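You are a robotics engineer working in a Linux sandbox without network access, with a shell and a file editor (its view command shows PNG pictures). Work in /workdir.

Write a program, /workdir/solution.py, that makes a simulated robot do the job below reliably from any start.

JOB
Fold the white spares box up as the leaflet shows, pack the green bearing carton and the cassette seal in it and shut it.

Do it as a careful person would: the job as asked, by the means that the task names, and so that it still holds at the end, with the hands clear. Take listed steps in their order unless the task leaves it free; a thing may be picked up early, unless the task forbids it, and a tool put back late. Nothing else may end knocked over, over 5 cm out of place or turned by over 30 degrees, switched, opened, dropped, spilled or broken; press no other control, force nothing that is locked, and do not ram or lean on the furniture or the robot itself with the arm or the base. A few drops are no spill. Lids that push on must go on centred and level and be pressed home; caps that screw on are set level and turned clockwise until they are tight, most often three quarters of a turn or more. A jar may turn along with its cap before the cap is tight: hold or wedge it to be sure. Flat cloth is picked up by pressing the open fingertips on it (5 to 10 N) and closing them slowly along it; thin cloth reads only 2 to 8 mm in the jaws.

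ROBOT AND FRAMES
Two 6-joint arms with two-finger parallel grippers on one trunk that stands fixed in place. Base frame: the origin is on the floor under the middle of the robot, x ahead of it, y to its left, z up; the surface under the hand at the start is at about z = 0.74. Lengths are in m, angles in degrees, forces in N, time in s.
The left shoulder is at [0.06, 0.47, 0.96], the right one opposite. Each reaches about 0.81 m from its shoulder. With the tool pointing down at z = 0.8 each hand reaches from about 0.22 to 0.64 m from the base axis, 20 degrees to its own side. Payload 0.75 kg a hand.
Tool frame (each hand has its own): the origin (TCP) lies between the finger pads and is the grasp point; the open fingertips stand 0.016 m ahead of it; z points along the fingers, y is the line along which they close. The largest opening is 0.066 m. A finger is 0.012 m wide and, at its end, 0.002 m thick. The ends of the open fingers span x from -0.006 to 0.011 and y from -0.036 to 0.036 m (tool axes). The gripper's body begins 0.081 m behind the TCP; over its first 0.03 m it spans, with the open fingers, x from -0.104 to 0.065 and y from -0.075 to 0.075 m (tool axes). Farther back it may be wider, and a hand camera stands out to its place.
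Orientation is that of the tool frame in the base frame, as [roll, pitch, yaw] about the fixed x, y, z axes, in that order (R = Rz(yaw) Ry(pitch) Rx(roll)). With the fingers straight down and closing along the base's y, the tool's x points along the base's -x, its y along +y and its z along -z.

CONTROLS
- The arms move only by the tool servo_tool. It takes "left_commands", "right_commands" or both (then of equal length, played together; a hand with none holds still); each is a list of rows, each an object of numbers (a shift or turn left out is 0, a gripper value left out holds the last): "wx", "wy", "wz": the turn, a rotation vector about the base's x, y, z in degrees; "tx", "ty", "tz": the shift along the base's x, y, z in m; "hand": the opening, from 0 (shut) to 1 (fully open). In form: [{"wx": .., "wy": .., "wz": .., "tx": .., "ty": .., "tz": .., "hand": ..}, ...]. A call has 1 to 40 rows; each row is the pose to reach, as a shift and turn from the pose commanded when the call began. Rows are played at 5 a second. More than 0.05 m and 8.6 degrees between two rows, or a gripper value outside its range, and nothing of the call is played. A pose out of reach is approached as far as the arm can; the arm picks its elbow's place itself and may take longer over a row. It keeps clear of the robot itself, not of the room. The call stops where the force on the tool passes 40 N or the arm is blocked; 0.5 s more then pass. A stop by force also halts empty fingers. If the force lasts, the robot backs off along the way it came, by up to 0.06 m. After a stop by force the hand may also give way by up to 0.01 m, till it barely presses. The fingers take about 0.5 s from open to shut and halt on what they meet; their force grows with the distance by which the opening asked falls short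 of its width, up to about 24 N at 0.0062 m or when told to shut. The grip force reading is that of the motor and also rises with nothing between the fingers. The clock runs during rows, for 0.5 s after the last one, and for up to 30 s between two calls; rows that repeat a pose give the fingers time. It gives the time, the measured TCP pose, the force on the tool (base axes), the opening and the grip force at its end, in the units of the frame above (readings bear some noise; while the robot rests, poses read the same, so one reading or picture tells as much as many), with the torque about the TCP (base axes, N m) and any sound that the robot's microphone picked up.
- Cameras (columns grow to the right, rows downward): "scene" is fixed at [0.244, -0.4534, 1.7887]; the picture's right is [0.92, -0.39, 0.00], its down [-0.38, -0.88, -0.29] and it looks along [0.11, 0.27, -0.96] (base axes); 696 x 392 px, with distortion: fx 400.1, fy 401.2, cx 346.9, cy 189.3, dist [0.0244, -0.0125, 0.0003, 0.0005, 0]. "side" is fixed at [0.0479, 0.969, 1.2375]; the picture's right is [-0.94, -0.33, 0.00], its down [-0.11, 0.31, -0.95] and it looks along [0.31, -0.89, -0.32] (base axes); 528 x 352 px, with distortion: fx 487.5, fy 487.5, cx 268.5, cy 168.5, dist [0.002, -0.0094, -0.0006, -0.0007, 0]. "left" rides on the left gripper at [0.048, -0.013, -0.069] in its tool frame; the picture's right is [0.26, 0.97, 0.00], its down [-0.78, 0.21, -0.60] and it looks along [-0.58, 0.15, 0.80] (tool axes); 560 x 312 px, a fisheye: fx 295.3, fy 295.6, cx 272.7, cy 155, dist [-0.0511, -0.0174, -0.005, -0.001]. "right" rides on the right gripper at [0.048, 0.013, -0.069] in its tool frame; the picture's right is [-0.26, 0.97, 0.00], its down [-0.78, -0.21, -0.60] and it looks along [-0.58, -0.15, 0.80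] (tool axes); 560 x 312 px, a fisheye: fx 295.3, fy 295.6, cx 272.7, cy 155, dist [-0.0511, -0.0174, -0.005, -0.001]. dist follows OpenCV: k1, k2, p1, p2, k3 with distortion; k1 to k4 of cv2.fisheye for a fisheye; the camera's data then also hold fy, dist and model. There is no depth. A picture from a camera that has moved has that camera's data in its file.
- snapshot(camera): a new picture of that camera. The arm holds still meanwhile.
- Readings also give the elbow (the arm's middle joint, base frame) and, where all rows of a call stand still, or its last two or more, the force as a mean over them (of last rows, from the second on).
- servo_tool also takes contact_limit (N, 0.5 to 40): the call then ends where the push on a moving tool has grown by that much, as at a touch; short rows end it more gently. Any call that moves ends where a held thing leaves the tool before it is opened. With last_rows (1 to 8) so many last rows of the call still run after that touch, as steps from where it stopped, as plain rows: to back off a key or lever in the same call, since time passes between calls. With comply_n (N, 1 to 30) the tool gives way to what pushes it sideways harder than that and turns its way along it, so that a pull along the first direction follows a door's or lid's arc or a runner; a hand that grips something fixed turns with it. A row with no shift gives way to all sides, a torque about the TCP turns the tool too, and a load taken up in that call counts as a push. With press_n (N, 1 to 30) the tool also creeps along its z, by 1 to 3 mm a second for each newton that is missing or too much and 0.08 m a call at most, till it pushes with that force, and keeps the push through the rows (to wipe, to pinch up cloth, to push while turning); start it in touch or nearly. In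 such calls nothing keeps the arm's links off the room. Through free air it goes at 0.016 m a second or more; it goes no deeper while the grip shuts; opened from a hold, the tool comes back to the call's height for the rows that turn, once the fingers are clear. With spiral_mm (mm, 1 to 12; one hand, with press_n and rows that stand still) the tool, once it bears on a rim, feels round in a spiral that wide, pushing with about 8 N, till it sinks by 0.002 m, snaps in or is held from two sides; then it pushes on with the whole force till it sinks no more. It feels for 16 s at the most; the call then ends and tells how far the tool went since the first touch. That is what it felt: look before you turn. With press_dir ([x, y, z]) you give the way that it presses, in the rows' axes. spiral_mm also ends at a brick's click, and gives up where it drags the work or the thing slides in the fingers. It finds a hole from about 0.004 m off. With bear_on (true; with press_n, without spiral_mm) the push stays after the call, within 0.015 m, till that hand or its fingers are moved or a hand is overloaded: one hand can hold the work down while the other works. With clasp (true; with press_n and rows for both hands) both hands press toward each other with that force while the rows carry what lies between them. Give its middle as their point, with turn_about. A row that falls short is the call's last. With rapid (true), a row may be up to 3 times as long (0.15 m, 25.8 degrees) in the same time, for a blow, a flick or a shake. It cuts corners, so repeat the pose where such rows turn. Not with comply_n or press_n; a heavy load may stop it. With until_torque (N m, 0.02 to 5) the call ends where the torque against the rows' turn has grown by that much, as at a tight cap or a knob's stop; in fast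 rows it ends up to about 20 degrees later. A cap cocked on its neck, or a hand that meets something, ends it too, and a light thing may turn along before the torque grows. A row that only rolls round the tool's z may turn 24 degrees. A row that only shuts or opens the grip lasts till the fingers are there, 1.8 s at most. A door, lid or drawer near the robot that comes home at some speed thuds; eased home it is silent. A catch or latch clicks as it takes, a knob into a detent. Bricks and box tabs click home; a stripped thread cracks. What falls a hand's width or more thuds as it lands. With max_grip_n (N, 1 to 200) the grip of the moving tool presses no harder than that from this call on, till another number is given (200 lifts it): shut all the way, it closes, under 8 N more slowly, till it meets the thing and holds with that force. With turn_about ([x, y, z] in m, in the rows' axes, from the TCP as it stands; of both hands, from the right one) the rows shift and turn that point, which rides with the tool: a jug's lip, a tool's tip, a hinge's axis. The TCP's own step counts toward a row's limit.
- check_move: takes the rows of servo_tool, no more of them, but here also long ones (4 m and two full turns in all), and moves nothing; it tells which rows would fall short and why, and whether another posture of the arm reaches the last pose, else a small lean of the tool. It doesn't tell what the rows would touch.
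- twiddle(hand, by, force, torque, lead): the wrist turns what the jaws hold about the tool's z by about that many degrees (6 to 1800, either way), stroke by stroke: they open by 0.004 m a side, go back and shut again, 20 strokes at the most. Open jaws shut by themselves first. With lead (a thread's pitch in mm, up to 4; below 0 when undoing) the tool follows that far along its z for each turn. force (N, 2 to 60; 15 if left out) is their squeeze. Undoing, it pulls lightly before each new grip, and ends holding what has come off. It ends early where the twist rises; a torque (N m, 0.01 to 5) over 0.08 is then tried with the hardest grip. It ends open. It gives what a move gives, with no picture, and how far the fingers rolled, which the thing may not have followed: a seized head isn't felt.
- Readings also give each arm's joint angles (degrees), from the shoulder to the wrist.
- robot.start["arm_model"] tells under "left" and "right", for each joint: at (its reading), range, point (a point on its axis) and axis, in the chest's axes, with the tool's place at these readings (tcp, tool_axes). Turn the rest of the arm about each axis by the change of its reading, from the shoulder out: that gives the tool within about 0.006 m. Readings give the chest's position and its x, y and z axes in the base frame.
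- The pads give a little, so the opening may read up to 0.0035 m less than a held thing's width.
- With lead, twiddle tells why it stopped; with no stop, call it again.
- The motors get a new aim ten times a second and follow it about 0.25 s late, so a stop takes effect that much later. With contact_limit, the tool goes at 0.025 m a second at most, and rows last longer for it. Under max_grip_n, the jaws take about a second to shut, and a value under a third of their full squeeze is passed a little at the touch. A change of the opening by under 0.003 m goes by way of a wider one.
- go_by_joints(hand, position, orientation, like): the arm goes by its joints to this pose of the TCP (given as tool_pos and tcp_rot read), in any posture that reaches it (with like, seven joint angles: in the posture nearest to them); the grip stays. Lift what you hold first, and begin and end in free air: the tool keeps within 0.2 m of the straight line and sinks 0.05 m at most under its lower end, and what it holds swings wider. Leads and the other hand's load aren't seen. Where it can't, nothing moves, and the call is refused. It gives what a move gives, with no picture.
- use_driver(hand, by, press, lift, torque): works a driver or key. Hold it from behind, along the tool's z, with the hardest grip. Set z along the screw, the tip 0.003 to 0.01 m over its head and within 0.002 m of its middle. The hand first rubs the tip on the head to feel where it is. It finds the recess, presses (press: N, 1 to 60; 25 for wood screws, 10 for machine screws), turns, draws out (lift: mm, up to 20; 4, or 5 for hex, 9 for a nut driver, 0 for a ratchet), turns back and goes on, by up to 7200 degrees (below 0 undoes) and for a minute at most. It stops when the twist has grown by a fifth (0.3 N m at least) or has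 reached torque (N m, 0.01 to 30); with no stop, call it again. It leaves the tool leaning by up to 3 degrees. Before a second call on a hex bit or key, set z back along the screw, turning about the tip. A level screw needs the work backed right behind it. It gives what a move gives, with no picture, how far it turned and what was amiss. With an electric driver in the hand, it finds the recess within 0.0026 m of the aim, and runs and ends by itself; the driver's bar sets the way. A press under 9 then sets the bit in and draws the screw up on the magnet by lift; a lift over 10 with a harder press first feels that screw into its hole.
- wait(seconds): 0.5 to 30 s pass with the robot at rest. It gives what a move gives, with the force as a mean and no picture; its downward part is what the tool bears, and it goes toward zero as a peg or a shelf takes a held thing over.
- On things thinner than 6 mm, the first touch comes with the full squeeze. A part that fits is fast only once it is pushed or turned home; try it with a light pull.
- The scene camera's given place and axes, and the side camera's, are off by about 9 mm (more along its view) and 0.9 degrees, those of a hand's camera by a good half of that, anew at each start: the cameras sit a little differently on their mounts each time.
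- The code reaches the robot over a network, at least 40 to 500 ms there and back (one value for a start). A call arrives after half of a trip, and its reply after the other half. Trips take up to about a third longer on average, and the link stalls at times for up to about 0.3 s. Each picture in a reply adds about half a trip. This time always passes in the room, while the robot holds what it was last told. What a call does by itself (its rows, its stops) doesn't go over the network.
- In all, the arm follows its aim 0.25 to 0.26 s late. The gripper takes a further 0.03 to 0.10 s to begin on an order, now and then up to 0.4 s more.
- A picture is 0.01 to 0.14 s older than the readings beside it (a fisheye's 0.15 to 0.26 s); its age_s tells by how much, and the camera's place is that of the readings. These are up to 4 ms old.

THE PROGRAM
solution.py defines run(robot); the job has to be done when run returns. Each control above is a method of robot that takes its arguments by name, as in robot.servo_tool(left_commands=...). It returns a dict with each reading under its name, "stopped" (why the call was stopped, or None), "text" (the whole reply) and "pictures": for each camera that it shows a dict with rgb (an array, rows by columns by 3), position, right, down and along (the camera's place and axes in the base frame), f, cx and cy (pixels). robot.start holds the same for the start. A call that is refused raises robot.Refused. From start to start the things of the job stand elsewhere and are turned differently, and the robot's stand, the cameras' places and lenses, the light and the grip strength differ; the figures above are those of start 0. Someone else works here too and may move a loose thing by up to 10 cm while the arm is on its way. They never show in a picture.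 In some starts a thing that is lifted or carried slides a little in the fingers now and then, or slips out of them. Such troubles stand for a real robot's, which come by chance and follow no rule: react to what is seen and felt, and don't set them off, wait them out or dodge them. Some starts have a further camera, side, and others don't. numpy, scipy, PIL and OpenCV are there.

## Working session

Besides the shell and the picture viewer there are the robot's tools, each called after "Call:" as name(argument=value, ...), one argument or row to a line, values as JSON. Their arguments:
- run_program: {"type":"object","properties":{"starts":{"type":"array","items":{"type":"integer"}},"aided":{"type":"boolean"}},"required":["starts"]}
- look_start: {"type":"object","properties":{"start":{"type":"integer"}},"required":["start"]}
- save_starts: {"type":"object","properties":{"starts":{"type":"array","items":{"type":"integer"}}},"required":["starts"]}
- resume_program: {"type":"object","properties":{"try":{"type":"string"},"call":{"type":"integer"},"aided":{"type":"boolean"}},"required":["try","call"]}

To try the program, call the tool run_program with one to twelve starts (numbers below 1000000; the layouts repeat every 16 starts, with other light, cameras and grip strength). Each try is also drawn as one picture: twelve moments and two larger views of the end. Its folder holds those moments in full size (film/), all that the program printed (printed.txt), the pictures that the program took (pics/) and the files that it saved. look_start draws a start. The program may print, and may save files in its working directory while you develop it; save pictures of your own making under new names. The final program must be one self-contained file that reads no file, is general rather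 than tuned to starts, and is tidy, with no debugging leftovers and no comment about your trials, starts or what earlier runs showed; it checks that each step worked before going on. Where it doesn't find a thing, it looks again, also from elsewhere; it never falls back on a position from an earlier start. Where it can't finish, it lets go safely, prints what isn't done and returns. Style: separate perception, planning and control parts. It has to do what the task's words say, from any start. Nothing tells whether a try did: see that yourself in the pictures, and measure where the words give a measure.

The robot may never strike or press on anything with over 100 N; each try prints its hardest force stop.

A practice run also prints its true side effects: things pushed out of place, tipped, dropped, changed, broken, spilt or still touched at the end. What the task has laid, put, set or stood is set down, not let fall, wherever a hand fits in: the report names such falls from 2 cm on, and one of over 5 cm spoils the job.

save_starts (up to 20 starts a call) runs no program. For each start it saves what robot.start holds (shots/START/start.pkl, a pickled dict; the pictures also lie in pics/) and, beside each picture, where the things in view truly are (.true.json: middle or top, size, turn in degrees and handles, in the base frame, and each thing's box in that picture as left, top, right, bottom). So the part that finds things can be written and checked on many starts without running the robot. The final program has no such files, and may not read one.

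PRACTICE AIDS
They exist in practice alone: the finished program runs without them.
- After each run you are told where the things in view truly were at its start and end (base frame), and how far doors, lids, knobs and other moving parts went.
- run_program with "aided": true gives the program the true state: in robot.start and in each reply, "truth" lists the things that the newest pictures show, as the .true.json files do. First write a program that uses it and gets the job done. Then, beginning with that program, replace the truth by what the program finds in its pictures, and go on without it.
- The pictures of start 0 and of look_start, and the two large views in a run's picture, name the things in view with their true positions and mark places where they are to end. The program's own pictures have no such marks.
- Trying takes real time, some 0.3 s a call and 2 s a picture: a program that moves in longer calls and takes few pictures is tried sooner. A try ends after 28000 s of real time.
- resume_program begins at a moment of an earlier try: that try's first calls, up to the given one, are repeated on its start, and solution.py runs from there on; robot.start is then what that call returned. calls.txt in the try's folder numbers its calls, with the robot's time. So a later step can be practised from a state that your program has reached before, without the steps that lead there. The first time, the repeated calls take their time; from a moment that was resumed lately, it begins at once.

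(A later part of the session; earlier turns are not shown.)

```bash
cd /workdir; cat dev/e_plan.py
```

```text
# ======================================================================================
# Planning: postures, free paths, and the waypoints of each handgrip
# ======================================================================================

TOP = 1000 * CARD
FINGER_BALLS = np.array([0, 1, 2, 5, 6, 7])


def bearing_of(v):
    return np.degrees(np.arctan2(v[1], v[0]))


def swung(point, hinge, degrees):
    """A point turned about a hinge (pivot, axis)."""
    return hinge[0] + turn(hinge[1], degrees) @ (point - hinge[0])


def across(R, direction):
    """The line along which the fingers close, in the sense nearer to `direction`."""
    return R[:, 1] * np.sign(R[:, 1] @ direction)


def standing_on(spot, R, width=0.0):
    """The waypoint that puts the fingertips' lowest corner on a spot."""
    corners = np.array([(x, y, 0) for x in (-0.0048, 0.0048) for y in (-0.002, 0.002)]) @ R.T
    return Way(spot - corners[corners[:, 2] < corners[:, 2].min() + 3e-4].mean(0), R, width)


def in_free_air(ways):
    return [(way, {}) for way in ways]


class Planner:
    """Finds postures and paths with room to spare. The frame of work is the box's (mm, z up from the table)."""

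    def __init__(self, arms, tracker):
        self.arms, self.tracker = arms, tracker
        self.furnish(None, [])

    def furnish(self, tray, low_things):
        """Set the blocks (middle, heading, half sizes) to keep out of: the robot's beam, the leaflet behind the
        work, the tote beyond the tray, and low things that may be passed closely."""
        far = max(0.65, self.tracker.table_edge + 0.37)
        left = 0.385 if tray is None else min(0.025 + tray[0][1] + np.abs(rot_z(tray[1])[1]) @ tray[2], 0.5)
        corners = np.array([[(-1, -1, 0), (0.185, 1, 0.88)], [(far + 0.01, -0.55, 0), (1, 0.1, 0.79)],
                            [(far + 0.04, -0.55, 0), (1, 0.1, 0.88)], [(far + 0.07, -0.55, 0), (1, 0.1, 1.02)],
                            [(0.27, max(left, 0.3), 0), (0.85, 0.85, 0.86)]])
        blocks = [((low + high) / 2, 0.0, (high - low) / 2) for low, high in corners] + low_things
        self.blocks = [np.array(column) for column in zip(*[(middle, rot_z(h), half) for middle, h, half in blocks])]
        self.leeway = 0.006 * (np.arange(len(blocks)) >= len(corners))
        self.work_limits = np.array([far + 0.04, max(left, 0.3)])

    def at(self, x, y, z):
        box = self.tracker["box"]
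        return np.array([box[0], box[1], TABLE_Z]) + self.axes() @ np.array([x, y, z]) / 1000

    def axes(self):
        return rot_z(self.tracker["box"][5])

    def local(self, point):
        return (point - self.at(0, 0, 0)) @ self.axes() * 1000

    def lean(self, yaw, tilt=0.0, toward=0.0, sideways=0.0):
        """Tool axes in the box's frame, rolled by `sideways` about the level line along `toward`."""
        return self.axes() @ turn(rot_z(toward) @ EX, sideways) @ pointing(yaw, tilt, toward)

    def hinge(self, crease):
        """A point on a crease and the direction about which it folds."""
        R, t = self.tracker.frames()[crease]
        return R @ PANELS[crease].pivot + t, R @ PANELS[crease].axis

    def on_panel(self, name, x, y, **angles):
        """A point of a panel's outer face, given by its place on the blank."""
        face, t = self.tracker.frames(**angles)[name]
        return face @ [x / 1000, y / 1000, -CARD / 2] + t

    def away(self, hand, point):
        return bearing_of(point - self.arms[hand].kin.shoulder)

    def joints(self, hand, way):
        return self.tracker.joints_for(hand, way.tip, way.R)

    def balls(self, hand, q, width):
        """Balls (x, y, z, radius) that cover the hand and the forearm."""
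        tcp, R = self.tracker.tool_pose(hand, q)
        elbow, wrist = self.arms[hand].kin.forward(q + self.tracker[hand + " joints"])[2][2:4]
        balls, u = hand_balls(hand, width), np.linspace(0, 1, 7)[:, None]
        return np.r_[np.c_[tcp + balls[:, :3] @ R.T, balls[:, 3]], np.c_[wrist + (elbow - wrist) * u, 0.04 + 0.02 * u]]

    def other_balls(self, hand, ways=()):
        """Balls that cover the other arm at these waypoints, or else where it is."""
        other = HANDS[hand == "left"]
        postures = [(self.joints(other, way), way.width) for way in ways if way.tip is not None]
        return np.vstack([self.balls(other, q, width) for q, width in postures or [(self.arms[other].q, self.arms[other].width)]])

    def room(self, hand, q, width, other, frames, touching=False):
        """Least clearance (mm) or joint margin (degrees) of a posture. Touching fingers do not count."""
        margin = Kinematics.margin(q)
        if margin < 0:
            return margin - 50
        balls, (middles, turns, halves) = self.balls(hand, q, width), self.blocks
        gaps = [(np.linalg.norm(balls[:, None, :3] - other[:, :3], axis=2) - balls[:, 3:] - other[:, 3]).min() - 0.012]
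        outside = np.abs(np.einsum("bki,kij->bkj", balls[:, None, :3] - middles, turns)) - halves
        gaps.append((np.linalg.norm(np.maximum(outside, 0), axis=2) - balls[:, 3:] + self.leeway).min())
        if touching:
            balls = np.delete(balls, FINGER_BALLS, 0)
        gaps.append((balls[:, 2] - balls[:, 3]).min() - TABLE_Z)
        for name, (R, t) in frames.items():
            spots = (balls[:, :3] - t) @ R
            beside = np.maximum((spots @ PANELS[name].normals.T - PANELS[name].limits).max(1), 0)
            gaps.append((np.hypot(beside, spots[:, 2]) - balls[:, 3]).min() - CARD / 2)
        return min(margin, 1000 * min(gaps))

    def room_at(self, hand, way):
        return self.room(hand, self.joints(hand, way), way.width, self.other_balls(hand), self.tracker.frames())

    def choose(self, hand, options, others=(), touching=True):
        """Of options (cost, result, [(way, frames), ...]), the result of the one with most room for its cost."""
        other, best = self.other_balls(hand, others), (-np.inf, None, -np.inf)
        for cost, result, path in sorted(options, key=lambda option: option[0]):
            room, last = 12, None
            for way, frames in path:
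                if room - cost <= best[0]:
                    break
                q = self.joints(hand, way)
                jump = last is not None and np.abs(q - last).max() > 150
                room, last = -99 if jump else min(room, self.room(hand, q, way.width, other, frames, touching)), q
            if room - cost > best[0]:
                best = (room - cost, result, room)
        self.least_room = best[2]
        if best[2] < (-6 if touching else 5):
            raise Setback(f"the {hand} hand finds no posture with enough room")
        return best[1]

    def route(self, hand, goal):
        """Waypoints through free air to `goal`, along straight lines in the joints."""
        arm, other, frames = self.arms[hand], self.other_balls(hand), self.tracker.frames()
        width = max(arm.width, goal.width)
        start, end = arm.aim, self.joints(hand, goal)
        needed = [min(14, self.room(hand, q, width, other, frames) - 1) for q in (start, end)]

        def line(q0, q1):
            count = int(np.abs((q1 - q0) * [1, 1, 1, 0.4, 0.6, 0.3]).max() / 2.5) + 1
            return [q0 + (q1 - q0) * u for u in np.arange(1, count + 1) / count]

        def raised(q, height):
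            tip, R = self.tracker.tip_pose(hand, q)
            return self.tracker.joints_for(hand, tip + height * EZ, R)

        def spare(q):
            need = min(14, *(n + 0.5 * np.abs(q - e)[:3].max() for n, e in zip(needed, (start, end))))
            return self.room(hand, q, width, other, frames) - need

        random, best = np.random.default_rng(0), (-np.inf, None)
        plans = [[]] + [[raised(start, h), raised(end, h)] for h in (0.03, 0.07, 0.12, 0.2)]
        for _ in range(80):
            middle = (start + end) / 2 + random.normal(0, [14, 10, 12, 15, 15, 15]) - [0, 14, 4, 0, 0, 0]
            plans.append([raised(start, random.uniform(0, 0.08)), middle, raised(end, random.uniform(0, 0.08))])
        for corners in plans:
            corners = [start, *corners, end]
            path, least = [q for q0, q1 in zip(corners, corners[1:]) for q in line(q0, q1)], np.inf
            for q in path:
                least = min(least, spare(q))
                if least <= best[0]:
                    break
            best = max(best, (least, path), key=lambda entry: entry[0])
            if least >= 0:
                break
        if best[0] < -12:
            raise Setback(f"the {hand} hand finds no free path")
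        return [Way(*self.tracker.tip_pose(hand, q), goal.width) for q in best[1]]

    def park(self, hand):
        s = 1 if hand == "left" else -1
        return Way(np.array([0.265, s * 0.55, 0.99]), pointing(-20 * s * (s < 0)), FULL_OPEN)

    def view(self, hand, target, distance, yaws, price=lambda sight: 8 * sight[2]):
        """A posture from which the hand's camera sees `target`, along the line of sight with the least price."""
        (place, axes), frames, options = camera_mount(hand), self.tracker.frames(), []
        sight = unit(axes @ [0, -0.2, 1])
        for yaw, tilt in product(yaws, range(-24, 45, 6)):
            R = pointing(yaw, tilt, yaw)
            way = Way(target - R @ (sight * distance + place - EZ * TIP_AHEAD), R, FULL_OPEN)
            options.append((price(R @ sight), way, [(way, frames)]))
        return self.choose(hand, options, touching=False)

    def view_of(self, crease, unlike):
        """A posture of the right hand that shows how far a crease is folded, from none of the directions `unlike`."""
        frames = self.tracker.frames()
        R, t = frames[crease]
        corners = PANELS[crease].outline @ R.T + t
        target = corners.mean(0)

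        def price(sight):
            rays = corners + 0.2 * (target - corners) - (target - 0.26 * sight)
            hidden = first_hit(frames, target - 0.26 * sight, unit(rays))[0] < np.linalg.norm(rays, axis=1) - 0.008
            return (8 * abs(abs(sight @ R[:, 2]) - 0.45) + 6 * abs(sight @ R @ PANELS[crease].axis) * (crease[-3:] != "ear") +
                    8 * hidden.mean() + 3 * sight[2] + 8 * sum(max(sight @ other - 0.7, 0) / 0.3 for other in unlike))

        return self.view("right", target, 0.26, range(-120, 181, 20), price)


class Handgrips(Planner):
    """The waypoints of each handgrip. Each list begins in free air."""

    def station(self, work):
        """Where the box (x, y, heading) lies within the reach that a kind of work needs."""
        edge = self.tracker.table_edge
        late, x = max(0.0, edge - 0.29), max(0.345, edge + 0.062)
        return np.array({"sides": (0.43 + 0.6 * late, -0.235 + 0.3 * late, -18),
                         "ears": (0.41 + 0.6 * late, -0.24 + 0.3 * late, 0),
                         "walls": (0.37 + 0.7 * late, -0.13 + 0.4 * late, 9),
                         "wings": (0.365 + 0.8 * late, -0.13 + 0.4 * late, -4),
                         "packing": (x, -0.135 + 0.5 * (x - 0.345), 20)}[work])

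    def pin(self, hand, spots, force, others=(), states=()):
        """Shut fingers press down on one of the spots, the first ones by choice."""
        states, options = states or [self.tracker.frames()], []
        for (number, spot), tilt, yaw in product(enumerate(spots), (0, 12, 22, 30, 37, 43), range(-120, 121, 30)):
            point = self.at(*spot)
            away = self.away(hand, point)
            for swerve in (0, -25, 25, -50, 50) if tilt else (0,):
                way = standing_on(point, pointing(away + yaw, tilt, away + swerve))
                options.append((number + tilt / 15 + abs(yaw) / 150 + abs(swerve) / 60, way, [(way, state) for state in states]))
        way = self.choose(hand, options, others)
        return [way.by(0.02 * EZ), way, Way(push=-force * EZ)]

    def drag(self, hand, goal):
        """A fingertip on the flat blank goes along as it slides to `goal`."""
        start, options = self.tracker.x[PLACE], []
        spots = [(-30, 180), (-75, 180), (-75, 128)] if hand == "left" else [(0, -125), (-60, -125), (-60, -220)]
        for (number, spot), tilt in product(enumerate(spots), range(0, 45, 6)):
            points = [np.array([x, y, TABLE_Z + CARD]) + rot_z(yaw) @ [*spot, 0] / 1000 for x, y, yaw in np.linspace(start, goal, 7)]
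            away = self.away(hand, points[3])
            ways = [standing_on(point, pointing(away, tilt, away)) for point in points]
            options.append((2 * number + tilt / 15, ways, in_free_air(ways[::3])))
        ways = self.choose(hand, options, [self.park(HANDS[hand == "left"])])
        for before, way in zip(ways, ways[1:]):
            way.push = 4.5 * unit(way.tip - before.tip + 1e-9) - 11 * EZ
        return [ways[0].by(0.02 * EZ), *ways]

    def side_grip(self, spots, places, others=()):
        """The right hand grips a side wall at one of the spots (side, y) and takes the box through `places`
        (x, y, heading, lift)."""
        frames, options = self.tracker.frames(), []
        for (number, (s, along)), yaw, roll in product(enumerate(spots), (90, -90), (0, -12, 12, -24, 24)):
            axes = self.axes().T @ self.lean(yaw, 3, 90 + 90 * s, roll)
            ways = [Way(np.array([x, y, TABLE_Z + lift]) + rot_z(heading) @ [s * 0.0975, along / 1000, 0.02], rot_z(heading) @ axes, 0.0)
                    for x, y, heading, lift in places]
            astride = ways[0].by(0.004 * s * self.axes()[:, 0], width=0.036)
            options.append((number + abs(roll) / 5, [astride.by(0.05 * EZ), astride, *ways], [(astride, frames), (ways[-1], {})]))
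        return self.choose("right", options, others)

    def tipped(self, side, degrees):
        """The blank when it is tipped up about a side that stays on the table."""
        (pivot, axis), (R, t) = self.hinge(side), self.tracker.box_frame()
        return panel_frames({side: degrees}, turn(-axis, degrees) @ R, swung(t, (pivot, -axis), degrees))

    def tip_up(self, side, hand, along, angle):
        """One open finger takes the blank by the edge opposite `side` and tips it up. That edge is either raised, and
        the finger goes under it, or it is flat, and the finger holds it by pressing against it."""
        s, (pivot, axis) = 1 if side == "far" else -1, self.hinge(side)
        inward, angles, options = s * self.axes()[:, 0], np.linspace(0, angle, 8), []
        R, t = self.tracker.frames()["near" if s > 0 else "far"]
        edge = R @ [-s * 0.1465, along / 1000, 0] + t
        raised = edge[2] > TABLE_Z + 0.009
        grasp, toward = edge + 0.015 * inward * raised + (TABLE_Z + 0.003 * raised - edge[2]) * EZ, 90 - 90 * s
        for yaw, tilt, roll in product((90, -90), (40, 34) if raised else (8, 16), range(-40, 41, 8)):
            R = self.lean(toward + yaw, tilt, toward, roll)
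            middle = FULL_OPEN / 2 * across(R, inward) + 0.0048 * abs(R[2, 0]) * EZ
            ways = [Way(swung(grasp, (pivot, -axis), a) + middle, R, FULL_OPEN,
< truncated lines 272-284 >
...lever):
            return self.at(0, along, 1.4 + lever * np.sin(angle * RAD)) + (96.5 + lever * np.cos(angle * RAD)) * out / 1000

        for yaw, roll, along in product((90, -90), (0, -10, 10, -20, 20), (0, -40, 40)):
            upright = self.lean(bearing + yaw, 0, bearing, roll)
            ways = [Way(wall(along, rest, 50) + depth / 1000 * upright[:, 2] - 0.024 * across(upright, out), upright, FULL_OPEN, -3 * EZ)]
            stages = [(angle, 0) for angle in np.linspace(min(rest, 80), 88, 8)] + [(88 + t, t) for t in np.linspace(6, 48, 6)]
            for (angle, tilt), squeeze in zip(stages, [0, 3] + [7] * 12):
                R, width = self.lean(bearing + yaw, tilt, bearing, roll), depth / np.tan((angle - tilt) * RAD) + 1
                ways.append(Way(wall(along, angle, 50) + (depth * R[:, 2] - width / 2 * across(R, out)) / 1000, R,
                                np.clip(width - squeeze, 0, 66) / 1000))
            for angle, tilt, force in ((136, 36, 7), (most - 4, 28, 7), (most, 25, 7), (132, 20, 5), (116, 12, 3), (100, 5, 1), (88, 0, 0)):
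                R, width = self.lean(bearing + yaw, tilt, bearing, roll), 4 + depth * np.sin((angle - 88 - tilt) * RAD)
                normal = np.sin(angle * RAD) * out - np.cos(angle * RAD) * EZ
                tip = wall(along, angle, 50 - depth) + CARD / 2 * normal - width / 2000 * across(R, out)
                ways.append(Way(tip, R, width / 1000, -force * unit(normal + EZ)))
            options.append((abs(roll) / 3 + abs(along) / 40, ways, in_free_air(ways[i] for i in (0, 8, 11, 14, 17))))
        ways = self.choose("right", options)
        return [ways[0].by((0.03 + depth / 1000) * EZ, push=None), ways[0].by(push=None), *ways]

    def ear_sweep(self, ear, most, others=()):
        """Shut fingers sweep an ear round, from just outside it to well past square."""
        spot = np.array([0.1165 if "far" in ear else -0.1165, 0.143 if "front" in ear else -0.143, 0])
        rest, away, options = self.tracker.angle(ear), self.away("right", self.hinge(ear)[0]), []
        states = [self.tracker.frames(**{ear: angle})[ear] for angle in (rest - 14, *np.linspace(rest, most, 11))]
        for tilt, swerve, yaw in product((0, 8, 16), (0, -50, 50), range(-120, 121, 30)):
            R = pointing(away + yaw, tilt, away + swerve)
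            hull = finger_points(0.024) @ R.T
            ways = [Way(face @ spot + t - ((hull @ face[:, 2]).max() + CARD / 2) * face[:, 2], R, 0.0) for face, t in states]
            options.append((tilt / 3 + abs(yaw) / 100, ways, in_free_air(ways[i] for i in (0, 4, 7, 11))))
        ways = self.choose("right", options, others)
        return [ways[0].by(0.045 * EZ), *ways]

    def front_raise(self, others=()):
        """The left hand's lower finger goes under the front's lifted edge and swings the front wall up."""
        hinge, angles, options = self.hinge("front"), np.array([4, 15, 30, 45, 60, 75, 85, 95]), []
        for along, toward, tilt, yaw in product((-20, -80), (-90, -75, -60, -45), (40, 44), (90, -90)):
            R = self.lean(toward + yaw, tilt, toward)
            ways = [Way(swung(self.at(along, 190, 0), hinge, angle) + across(R, EZ) * width / 2, R, width)
                    for angle, width in zip(angles, np.linspace(FULL_OPEN, 0.025, len(angles)))]
            ways.insert(0, ways[0].by(0.028 * self.axes()[:, 1]))
            options.append(((toward + 90) / 10 + (tilt - 40) / 4 + (along + 80) / 30, ways, in_free_air(ways[:2] + ways[-1:])))
        ways = self.choose("left", options, others)
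        return [ways[0].by(0.02 * EZ), *ways]

    def roll(self, others=(), lever=39):
        """One left finger rolls the inner wall over and down, the other backs the front wall, and they close.

        A stage: the angles of front wall, rim and inner wall, the outer finger's gap, and the push in and down.
        """
        front, rim, inner = map(self.tracker.angle, ("front", "rim", "inner"))
        bent = np.linspace((87, rim + 6, inner + 10), (90, 30, 90), max(int((135 - rim - inner) / 16), 2))[:-1]
        stages = [(front - 8, rim, inner, None, 0, 0), (front + 3, rim + 2, inner + 2, None, 1, 0),
                  (max(72, front + 4), rim + 5, inner + 5, None, 1.5, 2),
                  *[(*angles, None, max(4 * np.sin(sum(angles) * RAD), 0.5), 5) for angles in bent],
                  (90, 30, 90, 7, 0.5, 8), (90, 33, 102, 3, 1, 9), (90, 42, 110, -5, 3, 6), (90, 60, 110, -8, 3, 5),
                  (90, 80, 100, -10, 3, 5)]
        options = []
        for along, roll in product((-15, -30, -45), (0, 8, 16, 24)):
            ways = []
            for *angles, gap, inward, down in stages:
                face, t = panel_frames(dict(zip(("front", "rim", "inner"), angles)), t=EZ * CARD / 2)["inner"]
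                if sum(angles) > 92:
                    tip = 1000 * (face @ [0, (158 + lever) / 1000, -CARD / 2] + t) + [0, 2 * max(np.sin(sum(angles) * RAD), 0), 0]
                else:
                    tip = 1000 * (face @ [0, 0.2055, -CARD / 2] + t) + [0, 2, lever - 47.5]
                tilt, width = 28, 60
                if gap is not None:
                    span = 103 + max(gap, 0) - tip[1]
                    tilt = np.clip(np.arctan2(tip[2] - 14, span) / RAD, 1, 28)
                    width = span / np.cos(tilt * RAD)
                R = self.lean(180, tilt, -90, roll)
                ways.append(Way(self.at(along, *tip[1:]) + across(R, self.axes()[:, 1]) * width / 2000, R,
                                max(width + min(gap or 0, 0), 0) / 1000, self.axes() @ [0, -inward, -down]))
            options.append((abs(along + 45) / 5 + roll / 4, ways, in_free_air(ways[::-3] + ways[:1])))
        ways = self.choose("left", options, others)
        return [ways[0].by(0.04 * EZ), *ways]

    def lid_start(self):
        """A right fingertip presses against the flap's flat edge and takes the lid up by it."""
        inward, options = self.axes()[:, 1], []
        for yaw, roll in product((0, 180), (0, -8, 8)):
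            ways = []
            for back, lid, tilt, force in ((0, 0, 12, 4), (1, 1, 12, 4), (3, 3, 16, 4), (5, 8, 22, 3.5), (7, 16, 30, 3), (8, 24, 36, 3)):
                face, t = self.tracker.frames(back=back, lid=lid, flap=lid / 8)["flap"]
                R = self.lean(yaw, tilt, 90, roll)
                ways.append(Way(face @ [0, -0.387, -CARD / 2] + t + FULL_OPEN / 2 * across(R, inward), R, FULL_OPEN, force * face[:, 1]))
            options.append((abs(roll) / 3, ways, in_free_air(ways[::5])))
        ways = self.choose("right", options)
        outside = ways[0].by(-0.009 * inward, push=None)
        return [outside.by(0.02 * EZ), outside, *ways]

    def back_raise(self):
        """The right jaws take the raised flap and swing lid and back wall up."""
        inward, options = self.axes()[:, 1], []
        rest = [self.tracker.angle(name) for name in ("back", "lid", "flap")]
        course = [(8, 15, 2), (17, 15, 4), (27, 15, 5), *[(back, 15, 0) for back in (40, 53, 66, 79, 91)]]
        for yaw, roll, last in product((0, 180), (0, -8, 8), (42, 34, 26)):
            ways = []
            for back, lid, flap in [rest, *[stage for stage in course if sum(stage) > sum(rest)], (91, last, 0)]:
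                face, t = self.tracker.frames(back=back, lid=lid, flap=flap)["flap"]
                tilt = min(90 - back - lid - flap, 43)
                R, width = self.lean(yaw, tilt, 90, roll), 0.05 * (90 - back - lid - flap - tilt) / 30
                ways.append(Way(face @ [0, -0.387, 0] + t + 0.028 * R[:, 2] + width / 2 * across(R, inward), R, min(width, FULL_OPEN)))
            options.append((abs(roll) / 3 + (42 - last) / 4, ways, in_free_air(ways[::-3] + ways[:1])))
        ways = self.choose("right", options)
        below = ways[0].by(-0.008 * EZ, width=FULL_OPEN)
        return [below.by(-0.045 * (ways[0].R[:, 2] if sum(rest) > 35 else inward)), below, *ways, Way(pause=5), *ways[:-6:-1]]

    def lead(self, crease, grips, courses):
        """The right jaws grip a panel of the standing lid and lead it along one of the courses.

        A grip: cost, place on the blank, bearing. A course lists stages: the angles of back wall, lid and the panel,
        the pull along the lid, and a time to hold.
        """
        rest, options = [*(self.tracker.angle(name) for name in ("back", "lid", crease)), 0, 0], []
        for (cost, spot, bearing), flip, (extra, course) in product(grips, (1, -1), enumerate(courses)):
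            along = rot_z(bearing) @ EX
            axes, stages, ways = np.c_[np.cross(flip * EZ, along), flip * EZ, along], np.array([rest, *course], float), []
            for first, last in zip(stages, stages[1:]):
                for back, lid, angle, pull, _ in np.linspace(first, last, 5)[len(ways) > 0:]:
                    frames = self.tracker.frames(**{"back": back, "lid": lid, crease: angle})
                    face, t = frames[crease]
                    ways.append(Way(face @ [*spot, 0] / 1000 + t, face @ axes, 0.0, -pull * frames["lid"][0][:, 1]))
                ways[-1].pause = last[4]
            outside = ways[0].by(-0.055 * ways[0].R[:, 2], width=0.036)
            options.append((cost + extra, [outside, *ways], in_free_air([outside, *ways[::2]])))
        outside, grip, *ways = self.choose("right", options)
        return [outside, grip.by(width=0.036), grip.by(pause=0.5), *ways]

    def wing_fold(self, wing, most):
        s, rest = 1 if "far" in wing else -1, self.tracker.angle(wing)
        grips = [(abs(lean - 28) / 2, (s * (122 - lean / 5), -307), 90 + s * lean) for lean in (20, 28)]
        return self.lead(wing, grips, [[(back, lid, max(rest, 30), 1, 0), (back, lid, most, 2, 10), (back, lid, 90, 0, 0)]
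                                       for back, lid in ((50, 25), (60, 28), (68, 35), (42, 18))])

    def flap_fold(self):
        grips = [(abs(x) / 30 + abs(lean) / 5, (x, -359), 90 + lean) for x in (0, -30, 30) for lean in (0, -15, 15)]
        return self.lead("flap", grips, [[(45, 25, 30, 1, 0), (back, 18, 98, 4, 5), (50, 22, 56, 2, 0), (91, 17, back + 4, 4, 6),
                                          (52, 25, 54, 0, 0)] for back in (40, 36, 32, 28, 24)])

    def packing(self, item, spots):
        """The left hand takes an item from above, carries it low, and sets it down level on one of the spots."""
        frames, foot, options = self.tracker.frames(), np.array([*item.place[:2], item.FOOT]), []
        away = self.away("left", foot)
        bearings = away + (wrap(item.place[2] + np.arange(0, 360, 90) - away) if item.square else np.arange(-45, 46, 15))
        for tilt, bearing, (number, spot), swerve in product((8, 16, 23, 29, 35, 40), bearings[np.abs(bearings - away) < 91],
                                                             enumerate(spots), (0, 15, 30, 45)):
            ends = [(foot, bearing), (self.at(*spot, TOP), self.tracker["box"][5] - 90 + swerve)]
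            ways = []
            for u in np.linspace(0, 1, 9):
                point, toward = (a + (b - a) * u for a, b in zip(*ends))
                R, beside = pointing(toward, tilt, toward), (np.abs(self.local(point)[:2]) - 100).max()
                lift = np.interp(beside, (65, 115), (0.066, 0.03))
                ways.append(standing_on(point + 0.003 * (EZ + R[:, 2] * [1, 1, 0]) + lift * EZ, R))
                if u in (0, 1):
                    ways.insert(len(ways) * int(u), ways[-1].by(-lift * EZ, width=FULL_OPEN))
            cost = tilt / 10 + abs(bearing - away) / 40 + number / 2 + swerve / 15
            options.append((cost, ways, [(ways[i], frames) for i in (-1, 0, 5, -2)]))
        ways = self.choose("left", options)
        return [ways[0].by(0.045 * EZ), *ways]

    def straddle(self, first, second, yaw, roll):
        """The waypoint that puts the fingertips on two points of a plane across the lid's crease."""
        _, y, z = (second - first) @ self.axes() * np.sign((second - first) @ self.axes()[:, 1])
        return Way((first + second) / 2, self.lean(yaw, np.arctan2(z, y) / RAD, 90, roll), np.linalg.norm(second - first))

    def lid_swing(self, others=()):
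        """The right hand swings the lid over and ends with one finger on it and the other behind the back wall."""
        back, lid, options = self.tracker.angle("back"), self.tracker.angle("lid"), []
        stages = [(back - 6, lid - 4, 0.066), *[(b, lid + (b - back) / 3, 0.066) for b in np.linspace(back, 90, 6)],
                  (90, max(54, lid), 0.06), (90, max(57, lid), 0.052)]
        for x, yaw, roll in product((0, -25, 25), (0, 180), (0, -10, 10)):
            ways = []
            for b, l, width in stages:
                tip = self.on_panel("lid", x, -190, back=b, lid=l) + 0.002 * EZ
                ways.append(self.straddle(tip - width * self.axes() @ unit([0, 1, 1.05]), tip, yaw, roll))
                ways[-1].push = self.axes() @ [0, 1, -1] * np.interp(b, (min(back, 89), 90), (0, 1))
            options.append((abs(x) / 15 + abs(roll) / 4, ways, in_free_air(ways[::4])))
        ways = self.choose("right", options, others)
        return [ways[0].by(-0.02 * self.axes()[:, 1]), *ways]

    def front_stop(self, others):
        """A left finger stands before the front wall, so that the box cannot slide."""
        options, states = [], [self.tracker.frames(back=91, lid=lid) for lid in (50, 57)]
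        for x, yaw, roll in product((0, -25, -50), (0, 180), (0, 12, 24)):
            way = self.straddle(self.at(x, 105, 42), self.at(x, 160, 18), yaw, roll)
            options.append((abs(x) / 15 + roll / 6, way, [(way, frames) for frames in states]))
        way = self.choose("left", options, others)
        return [way.by(self.axes() @ [0, 0.012, 0.02]), way]

    def tuck(self):
        """One left finger brings the lid down while the other bends the flap in behind the front wall."""
        rest, options = self.tracker.angle("flap"), []
        stages = [(self.tracker.angle("lid"), rest - 10), (67, rest + 5), (70, 78), (73, 100), (77, 101), (81, 96)]
        for x, yaw, roll in product((0, -20, -40), (0, 180), (0, 10, -10, 20, -20)):
            ways = []
            for lid, flap in stages:
                upper, lower = (self.on_panel(name, x, y, back=90, lid=lid, flap=flap) for name, y in (("lid", -313), ("flap", -373)))
                upper[2] = max(upper[2] + 0.002, lower[2] + 0.015)
                ways.append(self.straddle(upper, lower, yaw, roll))
                ways[-1].push = self.axes() @ [0, -np.clip((flap - rest) / 14, 0, 3), -1]
            for lid, y, z in ((82, 103, 62), (84, 115, 52), (90, 115, 34)):
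                ways.append(self.straddle(self.on_panel("lid", x, -313, back=90, lid=lid), self.at(x, y, z), yaw, roll))
                ways[-1].push = -2 * EZ
            options.append((abs(x) / 15 + abs(roll) / 4, ways, in_free_air(ways[::-2] + ways[:1])))
        ways = self.choose("left", options)
        return [ways[0].by(0.03 * EZ, width=FULL_OPEN, push=None), *ways]
```

```bash
cd /workdir; cat dev/f_task.py
```

```text
# ======================================================================================
# Looking and reaching, as all steps share them
# ======================================================================================

class Cell:
    """The robot at its table."""

    def __init__(self, robot):
        self.arms = {hand: Arm(hand, robot.start) for hand in HANDS}
        self.tracker = Tracker(self.arms)
        self.motion = Motion(robot, self.arms, self.tracker)
        self.plan = Handgrips(self.arms, self.tracker)
        self.carton = Item("bearing carton", 0.056, 0.020, square=True)
        self.seal = Item("cassette seal", 0.053, 0.016, square=False)
        self.tray = None

    def picture(self, name):
        return self.tracker.take_in(name, self.motion.call("snapshot", camera=name)["pictures"][name])

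    def travel(self, hand, way, tolerance=None):
        self.motion.go(tolerance=tolerance, **{hand: self.plan.route(hand, way)})

    def let_go(self, *hands, by=0.03 * EZ):
        """Take the load off where the fingertips now are, and draw them away."""
        tips = {hand: self.motion.pose(hand)[0] for hand in hands}
        self.motion.move(speed=0.06, free=hands, **{hand: [Way(tip + 0.1 * by, push=np.zeros(3)), Way(tip + by)]
                                                    for hand, tip in tips.items()})

    def draw_back(self):
        """After a setback: open the jaws, and draw the fingers out of whatever they are in."""
        for hand, arm in self.arms.items():
            tip, R = self.motion.pose(hand)
            if self.plan.room_at(hand, Way(tip, R, arm.width)) < 8:
                with suppress(Setback):
                    self.motion.move(**{hand: [Way(tip, R, min(arm.width + 0.016, FULL_OPEN), np.zeros(3), pause=0.6)]})
                    self.let_go(hand, by=0.01 * EZ - 0.05 * R[:, 2])

    def park(self):
        """Take both hands out of the scene camera's way, the one with more room first."""
        def room(hand):
            return self.plan.room_at(hand, Way(*self.motion.pose(hand), self.arms[hand].width))

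        for _ in range(3):
            try:
                for hand in sorted(HANDS, key=room, reverse=True):
                    if np.linalg.norm(self.motion.pose(hand)[0] - self.plan.park(hand).tip) > 0.03:
                        self.travel(hand, self.plan.park(hand))
                return
            except Setback:
                self.draw_back()
        raise GiveUp("the hands cannot get clear")

    def furnish(self, but=None):
        """Tell the planner where the tray and the items are, but for the item to be taken."""
        things = [item.block() for item in (self.carton, self.seal) if item.place is not None and item is not but]
        self.plan.furnish(self.tray, things + [self.tray] * (self.tray is not None and but is None))

    def calibrate(self):
        """Find the blank, and by it the errors of the arms and cameras; say whether all views agree."""
        tracker, plan, shares = self.tracker, self.plan, []
        self.motion.go(**{hand: [plan.park(hand)] for hand in HANDS})
        tracker.reset()
        camera = self.picture("scene")
        if tracker.find_blank(camera) < 0.6:
            return False
        self.tray = find_tray(camera)
        self.furnish()
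        for hand, views in (("right", [((0, -120), 20, 0.30), ((0, 0), 85, 0.24), ((60, -140), -25, 0.20)]),
                            ("left", [((0, 60), -55, 0.30), ((-30, 80), -110, 0.22), ((50, 120), -10, 0.20)])):
            for number, (spot, yaw, distance) in enumerate(views):
                self.travel(hand, plan.view(hand, plan.at(*spot, 0), distance, range(yaw - 40, yaw + 41, 20),
                                            lambda sight: 8 * sight[2] + abs(wrap(bearing_of(sight) - yaw)) / 60))
                camera = self.picture(hand)
                tracker.fit_fingers(camera)
                shares.append(share(tracker.fit_box([camera], 0.04 if number == 0 else 0.023)))
            self.park()
        place, camera = tracker.x[PLACE], self.picture("scene")
        tracker.estimate([camera], {})
        self.tray = find_tray(camera)
        self.note_items(camera)
        return min(shares) > 0.45 and np.linalg.norm((tracker.x[PLACE] - place)[:2]) < 0.004

    def note_items(self, camera):
        for item in (self.carton, self.seal):
            item.find(camera, self.plan.work_limits)
        self.furnish()

    def survey(self, doubts):
        """With the hands clear, find the box and the creases in `doubts` {crease: (least, intended, most)}."""
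        tracker, sights = self.tracker, []
        self.park()
        tracker.loosen(0.008, 3, 2)
        scene, crease = self.picture("scene"), next(iter(doubts), None)
        edges = tracker.estimate([scene], doubts)
        self.note_items(scene)
        while len(sights) < 2 and (share(edges, crease) < 0.55 or crease and tracker.spread(crease)[0] > 1.2):
            with suppress(Setback):
                self.travel("right", self.plan.view_of(crease or "floor", sights))
            camera = self.picture("right")
            sights.append(camera.axes[:, 2])
            edges = tracker.estimate([scene, camera], doubts)
        self.park()
        if share(edges) < 0.35:
            raise GiveUp("the box is not to be seen")

    def peek(self, hand, doubts=None, item=None):
        """Check through the scene's and a hand's camera that nothing has moved, and find where that hand is."""
        tracker, place = self.tracker, self.tracker.x[PLACE]
        tracker.loosen(0.002, 0.6, 0.5)
        cameras = [self.picture("scene"), self.picture(hand)]
        edges = tracker.estimate(cameras, doubts or {})
        if share(edges) < 0.35 or (np.abs(tracker.x[PLACE] - place) > (0.016, 0.016, 5)).any():
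            raise Setback("the box is not where it was")
        if item and not item.find(cameras[1], self.plan.work_limits, 0.025):
            raise Setback(f"the {item.name} is not where it was")

    def approach(self, hand, planner, **checks):
        """Go to where a plan begins, looking again on the way; return the rest of the plan as it is then."""
        first = planner()[0]
        higher = first.by(max(TABLE_Z + 0.075 - first.tip[2], 0) * EZ * ("item" not in checks))
        self.travel(hand, max(higher, first, key=lambda way: min(self.plan.room_at(hand, way), 8)))
        self.peek(hand, **checks)
        first, *ways = planner()
        self.travel(hand, first, 0.002)
        return ways

    def hold(self, hand, spots, force, others=(), states=()):
        """Press the box down on one of the spots."""
        self.motion.move(speed=0.05, **{hand: self.approach(hand, lambda: self.plan.pin(hand, spots, force, others, states))})

    def catch_edge(self, hand, outside, ways, force):
        """Slide a fingertip along the table against a flat edge; return the waypoints shifted to where it is felt."""
        motion, inward = self.motion, unit(ways[0].tip - outside.tip)
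        motion.move(speed=0.04, **{hand: [Way(outside.tip - 0.001 * EZ, push=-3 * EZ)]})
        drop = min(motion.pose(hand)[0][2] - outside.tip[2], 0.004) * EZ
        motion.move(speed=0.03, **{hand: [Way(ways[0].tip + drop, push=-1.5 * EZ), Way(push=force * inward - 1.5 * EZ)]})
        shift = motion.pose(hand)[0] - ways[0].tip
        return [way.by(shift) for way in ways]

    def take_side(self, planner):
        """Grip a side wall with the right hand; return the waypoints that carry it."""
        astride, *ways = self.approach("right", planner)
        self.motion.move(speed=0.08, right=[astride, ways[0].by(width=0.012, push=-2 * EZ), Way(width=0.0, pause=0.5)])
        return ways

    def leave_side(self):
        self.motion.move(right=[Way(width=0.03, push=np.zeros(3), pause=0.3)])
        self.let_go("right", by=0.055 * EZ)

    def find_item(self, item):
        """Look for an item with the scene camera, then with the left hand's from place to place."""
        plan = self.plan
        if item.find(self.picture("scene"), plan.work_limits):
            return
        spots = [] if item.place is None else [item.place[:2]]
        spots += [] if self.tray is None else [self.tray[0][:2]]
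        for spot in spots + [plan.at(0, 30, 0)[:2], (0.38, 0.12), (0.55, 0.12), (0.45, 0.28)]:
            with suppress(Setback):
                self.travel("left", plan.view("left", np.array([*spot, TABLE_Z]), 0.3, range(-90, 31, 20)))
                if item.find(self.picture("left"), plan.work_limits):
                    return
        raise GiveUp(f"the {item.name} is not to be found")


# ======================================================================================
# The job
# ======================================================================================

Step = namedtuple("Step", "name station action doubts measure wanted least")


class Job(Cell):
    """The leaflet's steps. Each is checked in pictures, and done again where it falls short."""

    def steps(self):
        angle, sprung = self.tracker.angle, {"back": (15, 38, 60), "lid": (10, 29, 50)}

        def fold(name, station, action, crease, span, wanted, least, others={}):
            return Step(name, station, lambda again: action(crease, again), {crease: span, **others}, lambda: angle(crease), wanted, least)

        def pack(item, spots):
            return Step(f"pack the {item.name}", "packing", lambda again: self.pack(item, spots), {}, lambda: self.inside(item), 0, -4)

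        sides, ears = ("far", "near"), ("far back ear", "near back ear", "far front ear", "near front ear")
        return [
            fold("crease the near side", "sides", self.start_side, "near", (0, 19, 40), 12, 10),
            fold("crease the far side", "sides", self.start_side, "far", (0, 20, 40), 12, 10, {"near": (5, 19, 40)}),
            *[fold(f"raise the {side} side", "sides", self.fold_side, side, (5, 87, 100), 83, 76) for side in sides],
            *[fold(f"fold in the {ear}", "ears", self.fold_ear, ear, (-10, 85, 110), 80, 68) for ear in ears[:2]],
            *[fold(f"fold in the {ear}", "ears", self.fold_ear, ear, (-10, 77, 110), 71, 62) for ear in ears[2:]],
            fold("raise the front wall", "ears", self.raise_front, "front", (0, 50, 70), 40, 30, {"rim": (0, 2, 20), "inner": (0, 2, 25)}),
            Step("roll the inner wall over until its tabs click", "walls", self.roll_over,
                 {"front": (35, 89.5, 95), "rim": (0, 80, 92), "inner": (0, 99, 125)},
                 lambda: min(angle("front"), angle("rim") + angle("inner") - 80) * (self.motion.clicks > 0), 84, 80),
            fold("crease the lid", "walls", self.start_lid, "lid", (0, 14, 35), 9, 7, {"back": (0, 0, 12), "flap": (0, 1, 12)}),
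            fold("raise the back wall", "walls", self.raise_back, "back", (0, 38, 60), 30, 20, {"lid": (0, 29, 50), "flap": (0, 2, 20)}),
            *[fold(f"fold in the {side} wing", "wings", self.fold_wing, side + " wing", (0, 89, 110), 85, 80, sprung) for side in sides],
            fold("fold in the flap", "packing", self.fold_flap, "flap", (0, 52, 80), 42, 30, sprung),
            pack(self.carton, [(15, -15), (20, -8), (25, 0), (30, 15), (36, 35)]),
            pack(self.seal, [(-18, 48), (-30, 45), (-36, 35), (-36, 10), (36, 45)]),
            Step("shut the lid", "packing", self.shut, {"lid": (25, 92, 98), "back": (35, 88, 95), "flap": (0, 86, 100)},
                 lambda: angle("back") + angle("lid"), 175, 170)]

    def attempt(self, action, doubts):
        try:
            action()
        except Setback as setback:
            print(f"setback: {setback}")
            self.draw_back()
        self.survey(doubts)

    def carry_out(self, step):
        for again in range(5):
            if step.measure() >= (step.wanted if again < 2 else step.least):
                return
            goal = self.plan.station(step.station)
            for _ in range(3):
                if (np.abs(self.tracker.x[PLACE] - goal) > (0.014, 0.014, 5)).any():
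                    self.attempt(lambda: self.move_box(goal), {})
            self.attempt(lambda: step.action(again), step.doubts)
        if step.measure() < step.least:
            raise GiveUp(f"five tries were not enough to {step.name}")

    def run(self):
        to_do = self.steps()
        try:
            for _ in range(3):
                with suppress(Setback):
                    if self.calibrate():
                        break
            else:
                raise GiveUp("the flat blank is not to be seen clearly")
            while to_do:
                self.carry_out(to_do[0])
                to_do.pop(0)
            print("The box is folded, packed and shut.")
        except (GiveUp, Setback, self.motion.robot.Refused) as reason:
            print(f"Stopped: {reason}. Not done: {'; '.join(step.name for step in to_do)}.")
            with suppress(GiveUp, self.motion.robot.Refused):
                self.draw_back()
                self.park()

    def move_box(self, goal):
        """Slide the box to `goal`: by a side wall once one stands, before that under a fingertip of each hand."""
        plan, motion, tracker = self.plan, self.motion, self.tracker
        spots = [(s, y) for y in (-20, 20) for s, side in ((-1, "near"), (1, "far")) if tracker.angle(side) > 70]
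        if spots:
            ways = self.take_side(lambda: plan.side_grip(spots, np.linspace([*tracker.x[PLACE], 0], [*goal, 0], 6)))
            motion.move(speed=0.06, spin=15, right=ways)
            tracker.forget(PLACE, goal, [0.006, 0.006, 3])
            self.leave_side()
        else:
            paths = {hand: self.approach(hand, lambda: plan.drag(hand, goal)) for hand in HANDS}
            motion.move(speed=0.05, **{hand: [ways[0], Way(push=-11 * EZ)] for hand, ways in paths.items()})
            longest = max(np.linalg.norm(ways[-1].tip - ways[0].tip) for ways in paths.values())
            motion.together(1 + longest / 0.05, **{hand: ways[1:] for hand, ways in paths.items()})
            tracker.forget(PLACE, goal, [0.006, 0.006, 3])
            self.let_go(*HANDS)

    def start_side(self, side, again):
        """Give a side's crease its first set: pin the side and tip the rest of the blank up about it."""
        plan, motion = self.plan, self.motion
        holder, lifter, x, along, angle = ("left", "right", -111, 65, 42) if side == "near" else ("right", "left", 111, 70, 50)
        angle += 3 * min(again, 2)
        self.hold(holder, [(x, along + 20, TOP), (x, along, TOP)], 19, states=[plan.tipped(side, 0), plan.tipped(side, angle)])
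        outside, *ways = self.approach(lifter, lambda: plan.tip_up(side, lifter, along, angle))
        if ways[0].push is None:
            motion.go(speed=0.05, tolerance=0.0015, **{lifter: [outside]})
        else:
            ways = self.catch_edge(lifter, outside, ways, 8)
        motion.move(speed=0.05, **{lifter: [*ways, Way(pause=6), *ways[6:1:-1]]})
        self.let_go(holder)
        motion.move(speed=0.05, **{lifter: [way.by(push=np.zeros(3)) for way in ways[1::-1]] + [outside]})
        self.let_go(lifter)

    def fold_side(self, side, again):
        ways = self.approach("right", lambda: self.plan.side_fold(side, 147 + 4 * min(again, 2)))
        self.motion.move(speed=0.04, spin=20, right=[*ways[:-4], Way(pause=8), *ways[-4:]])
        self.tracker.expect(side, 87, 5)
        self.leave_side()

    def fold_ear(self, ear, again):
        plan, most = self.plan, (151 if "back" in ear else 136) + 4 * min(again, 2)
        spots = [(70, 192, TOP), (40, 192, TOP)] if ear == "near front ear" else [(-70, 190, TOP), (-60, 135, TOP)]
        self.hold("left", spots, 18, plan.ear_sweep(ear, most)[::4])
        ways = self.approach("right", lambda: plan.ear_sweep(ear, most))
        self.motion.move(speed=0.07, right=[*ways, Way(pause=4), *ways[:5:-1]])
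        self.tracker.expect(ear, 80, 8)
        self.let_go(*HANDS, by=0.05 * EZ)

    def raise_front(self, crease, again):
        """Lift the box a little by its near side, get a finger under the front's edge, and raise the front wall."""
        plan, motion, place = self.plan, self.motion, self.tracker.x[PLACE]
        spots, others = [(-1, y) for y in (30, 10, -10, -30)], plan.front_raise()[1::2]
        down, up = self.take_side(lambda: plan.side_grip(spots, [(*place, 0), (*place, 0.03 + 0.005 * again)], others))
        outside, *ways = self.approach("left", plan.front_raise)
        motion.move(speed=0.05, right=[up.by(push=EZ)], left=[outside])
        motion.move(speed=0.05, left=ways[:1])
        motion.move(speed=0.04, left=ways[1:2], right=[down.by(push=-8 * EZ)])
        motion.move(speed=0.06, left=[*ways[2:], Way(pause=6), *ways[:2:-1]])
        self.tracker.expect(crease, 50, 8)
        self.let_go("left", by=plan.axes() @ [0, 0.02, 0.04])
        self.leave_side()

    def roll_over(self, again):
        """Roll the inner wall over and clamp the double wall; then press on its top and ease the jaws, so that the
        tabs slide along the floor into their slots."""
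        plan, motion = self.plan, self.motion
        self.hold("right", [(-20, y, TOP) for y in (-20, -40, -60)], 18, plan.roll()[:2:-2])
        ways = self.approach("left", plan.roll)
        motion.clicks = 0
        motion.move(speed=0.04, left=[*ways, Way(width=0.0, pause=0.8)])
        if self.arms["left"].width < 0.014 and not motion.clicks:
            for crease, angle in (("front", 90), ("rim", 58), ("inner", 121)):
                self.tracker.expect(crease, angle, 2)
            self.let_go("right", by=0.06 * EZ)
            self.tracker.loosen(0.004, 1)
            self.hold("right", [(x, 96.5, 56.5) for x in (55, 70, 83)], 8)
            for force in (14, 18, 21, 23):
                if np.linalg.norm(self.arms["right"].force) < 31:
                    motion.move(right=[Way(push=-force * EZ)])
            for width in (4, 6, 8, 9, 10, 11, 12, 0, 9, 11, 13):
                if not motion.clicks:
                    motion.move(left=[Way(width=width / 1000, pause=0.5)])
        motion.move(left=[Way(push=np.zeros(3)), Way(width=0.05, pause=0.3)])
        self.let_go(*HANDS, by=0.05 * EZ)

    def with_floor_held(self, planner):
        """Pin the floor with the left hand, and bring the right to where its plan begins."""
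        spots, states = [(-10, 30, TOP), (-30, 40, TOP), (-40, 55, TOP)], [self.tracker.frames(), self.tracker.frames(back=91, lid=30)]
        self.hold("left", spots, 16, planner()[::-3], states)
        return self.approach("right", planner)

    def start_lid(self, crease, again):
        outside, *ways = self.with_floor_held(self.plan.lid_start)
        ways = self.catch_edge("right", outside, ways, 5)
        self.motion.move(speed=0.06, right=[*ways, Way(pause=2), *ways[:1:-1]])
        self.tracker.expect(crease, 14, 5)
        self.let_go("right", by=-0.03 * self.plan.axes()[:, 1])
        self.let_go("left", by=0.06 * EZ)

    def lead_lid(self, planner, **rests):
        """Take hold of the lid, lead it, and let it go where it comes to rest."""
        self.motion.move(speed=0.08, right=[*self.with_floor_held(planner), Way(width=0.036, push=np.zeros(3), pause=0.3)])
        for crease, angle in {"back": 38, "lid": 29, **rests}.items():
            self.tracker.expect(crease, angle, 5)
        self.let_go("right", by=-0.055 * self.motion.pose("right")[1][:, 2])
        self.let_go("left", by=0.06 * EZ)

    def raise_back(self, crease, again):
        self.lead_lid(self.plan.back_raise)

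    def fold_wing(self, wing, again):
        self.lead_lid(lambda: self.plan.wing_fold(wing, 158 + 2 * min(again, 2)), **{wing: 89})

    def fold_flap(self, flap, again):
        self.lead_lid(self.plan.flap_fold, flap=52)

    def inside(self, item):
        """How far (mm) an item lies inside the part of the floor that wings and flap leave free."""
        if item.place is None or not item.handled:
            return -np.inf
        corners = self.plan.local(item.outline @ rot_z(item.place[2]).T + [*item.place[:2], 0])
        return (np.array([87, 81]) - np.abs(corners[:, :2])).min()

    def pack(self, item, spots):
        plan, motion, arm = self.plan, self.motion, self.arms["left"]

        def held():
            return -0.009 < arm.width - item.size < 0.005

        self.find_item(item)
        self.furnish(but=item)
        take, *carry, put = self.approach("left", lambda: plan.packing(item, spots), item=item)
        item.handled = True
        motion.move(speed=0.06, left=[take, Way(width=0.0, pause=0.6)])
        try:
            for part in (carry[:1], carry[1:]):
                if not held():
                    raise Setback(f"the {item.name} is not in the jaws")
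                motion.move(speed=0.08, left=part)
            self.peek("left")
        except Setback:
            if held():
                motion.move(speed=0.08, left=[Way(motion.pose("left")[0] + 0.01 * EZ), carry[0].by(0.04 * EZ)])
                self.set_down(take)
            raise
        self.set_down(put)
        item.place = put.tip * [1, 1, 0] + bearing_of(put.R[:, 1]) * EZ
        if not item.find(self.picture("left"), plan.work_limits, 0.03):
            item.place = None

    def set_down(self, way):
        self.motion.move(speed=0.05, left=[way.by(width=0.0), Way(push=-3 * EZ), Way(width=FULL_OPEN, pause=0.5)])
        self.let_go("left", by=0.07 * EZ)

    def shut(self, again):
        """The right hand swings the lid over and holds the back wall up; the left tucks the flap in and presses home."""
        plan, motion, tracker = self.plan, self.motion, self.tracker
        motion.move(speed=0.04, left=self.approach("left", lambda: plan.front_stop(plan.lid_swing([plan.park("left")])[-3:])))
        ways = self.approach("right", plan.lid_swing)
        motion.move(speed=0.05, right=ways)
        motion.settle(0.002, 2, right=ways[-1].tip)
        self.let_go("left", by=plan.axes() @ [0, 0.04, 0.01])
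        tracker.expect("back", 89, 1)
        tracker.expect("lid", max(60, tracker.angle("lid")), 4)
        for way in self.approach("left", plan.tuck, doubts={"lid": (48, 60, 72)}):
            motion.move(speed=0.04, left=[way], right=[Way(push=-way.push * [1, 1, 0])])
        motion.move(left=[Way(push=-(5 + 4 * again) * EZ, pause=8)])
        for crease, angle in (("lid", 91), ("flap", 86)):
            tracker.expect(crease, angle, 3)
        self.let_go("right", by=plan.axes() @ [0, -0.03, 0.04])
        motion.call("wait", seconds=5)
        self.let_go("left", by=0.05 * EZ)


def run(robot):
    Job(robot).run()
```

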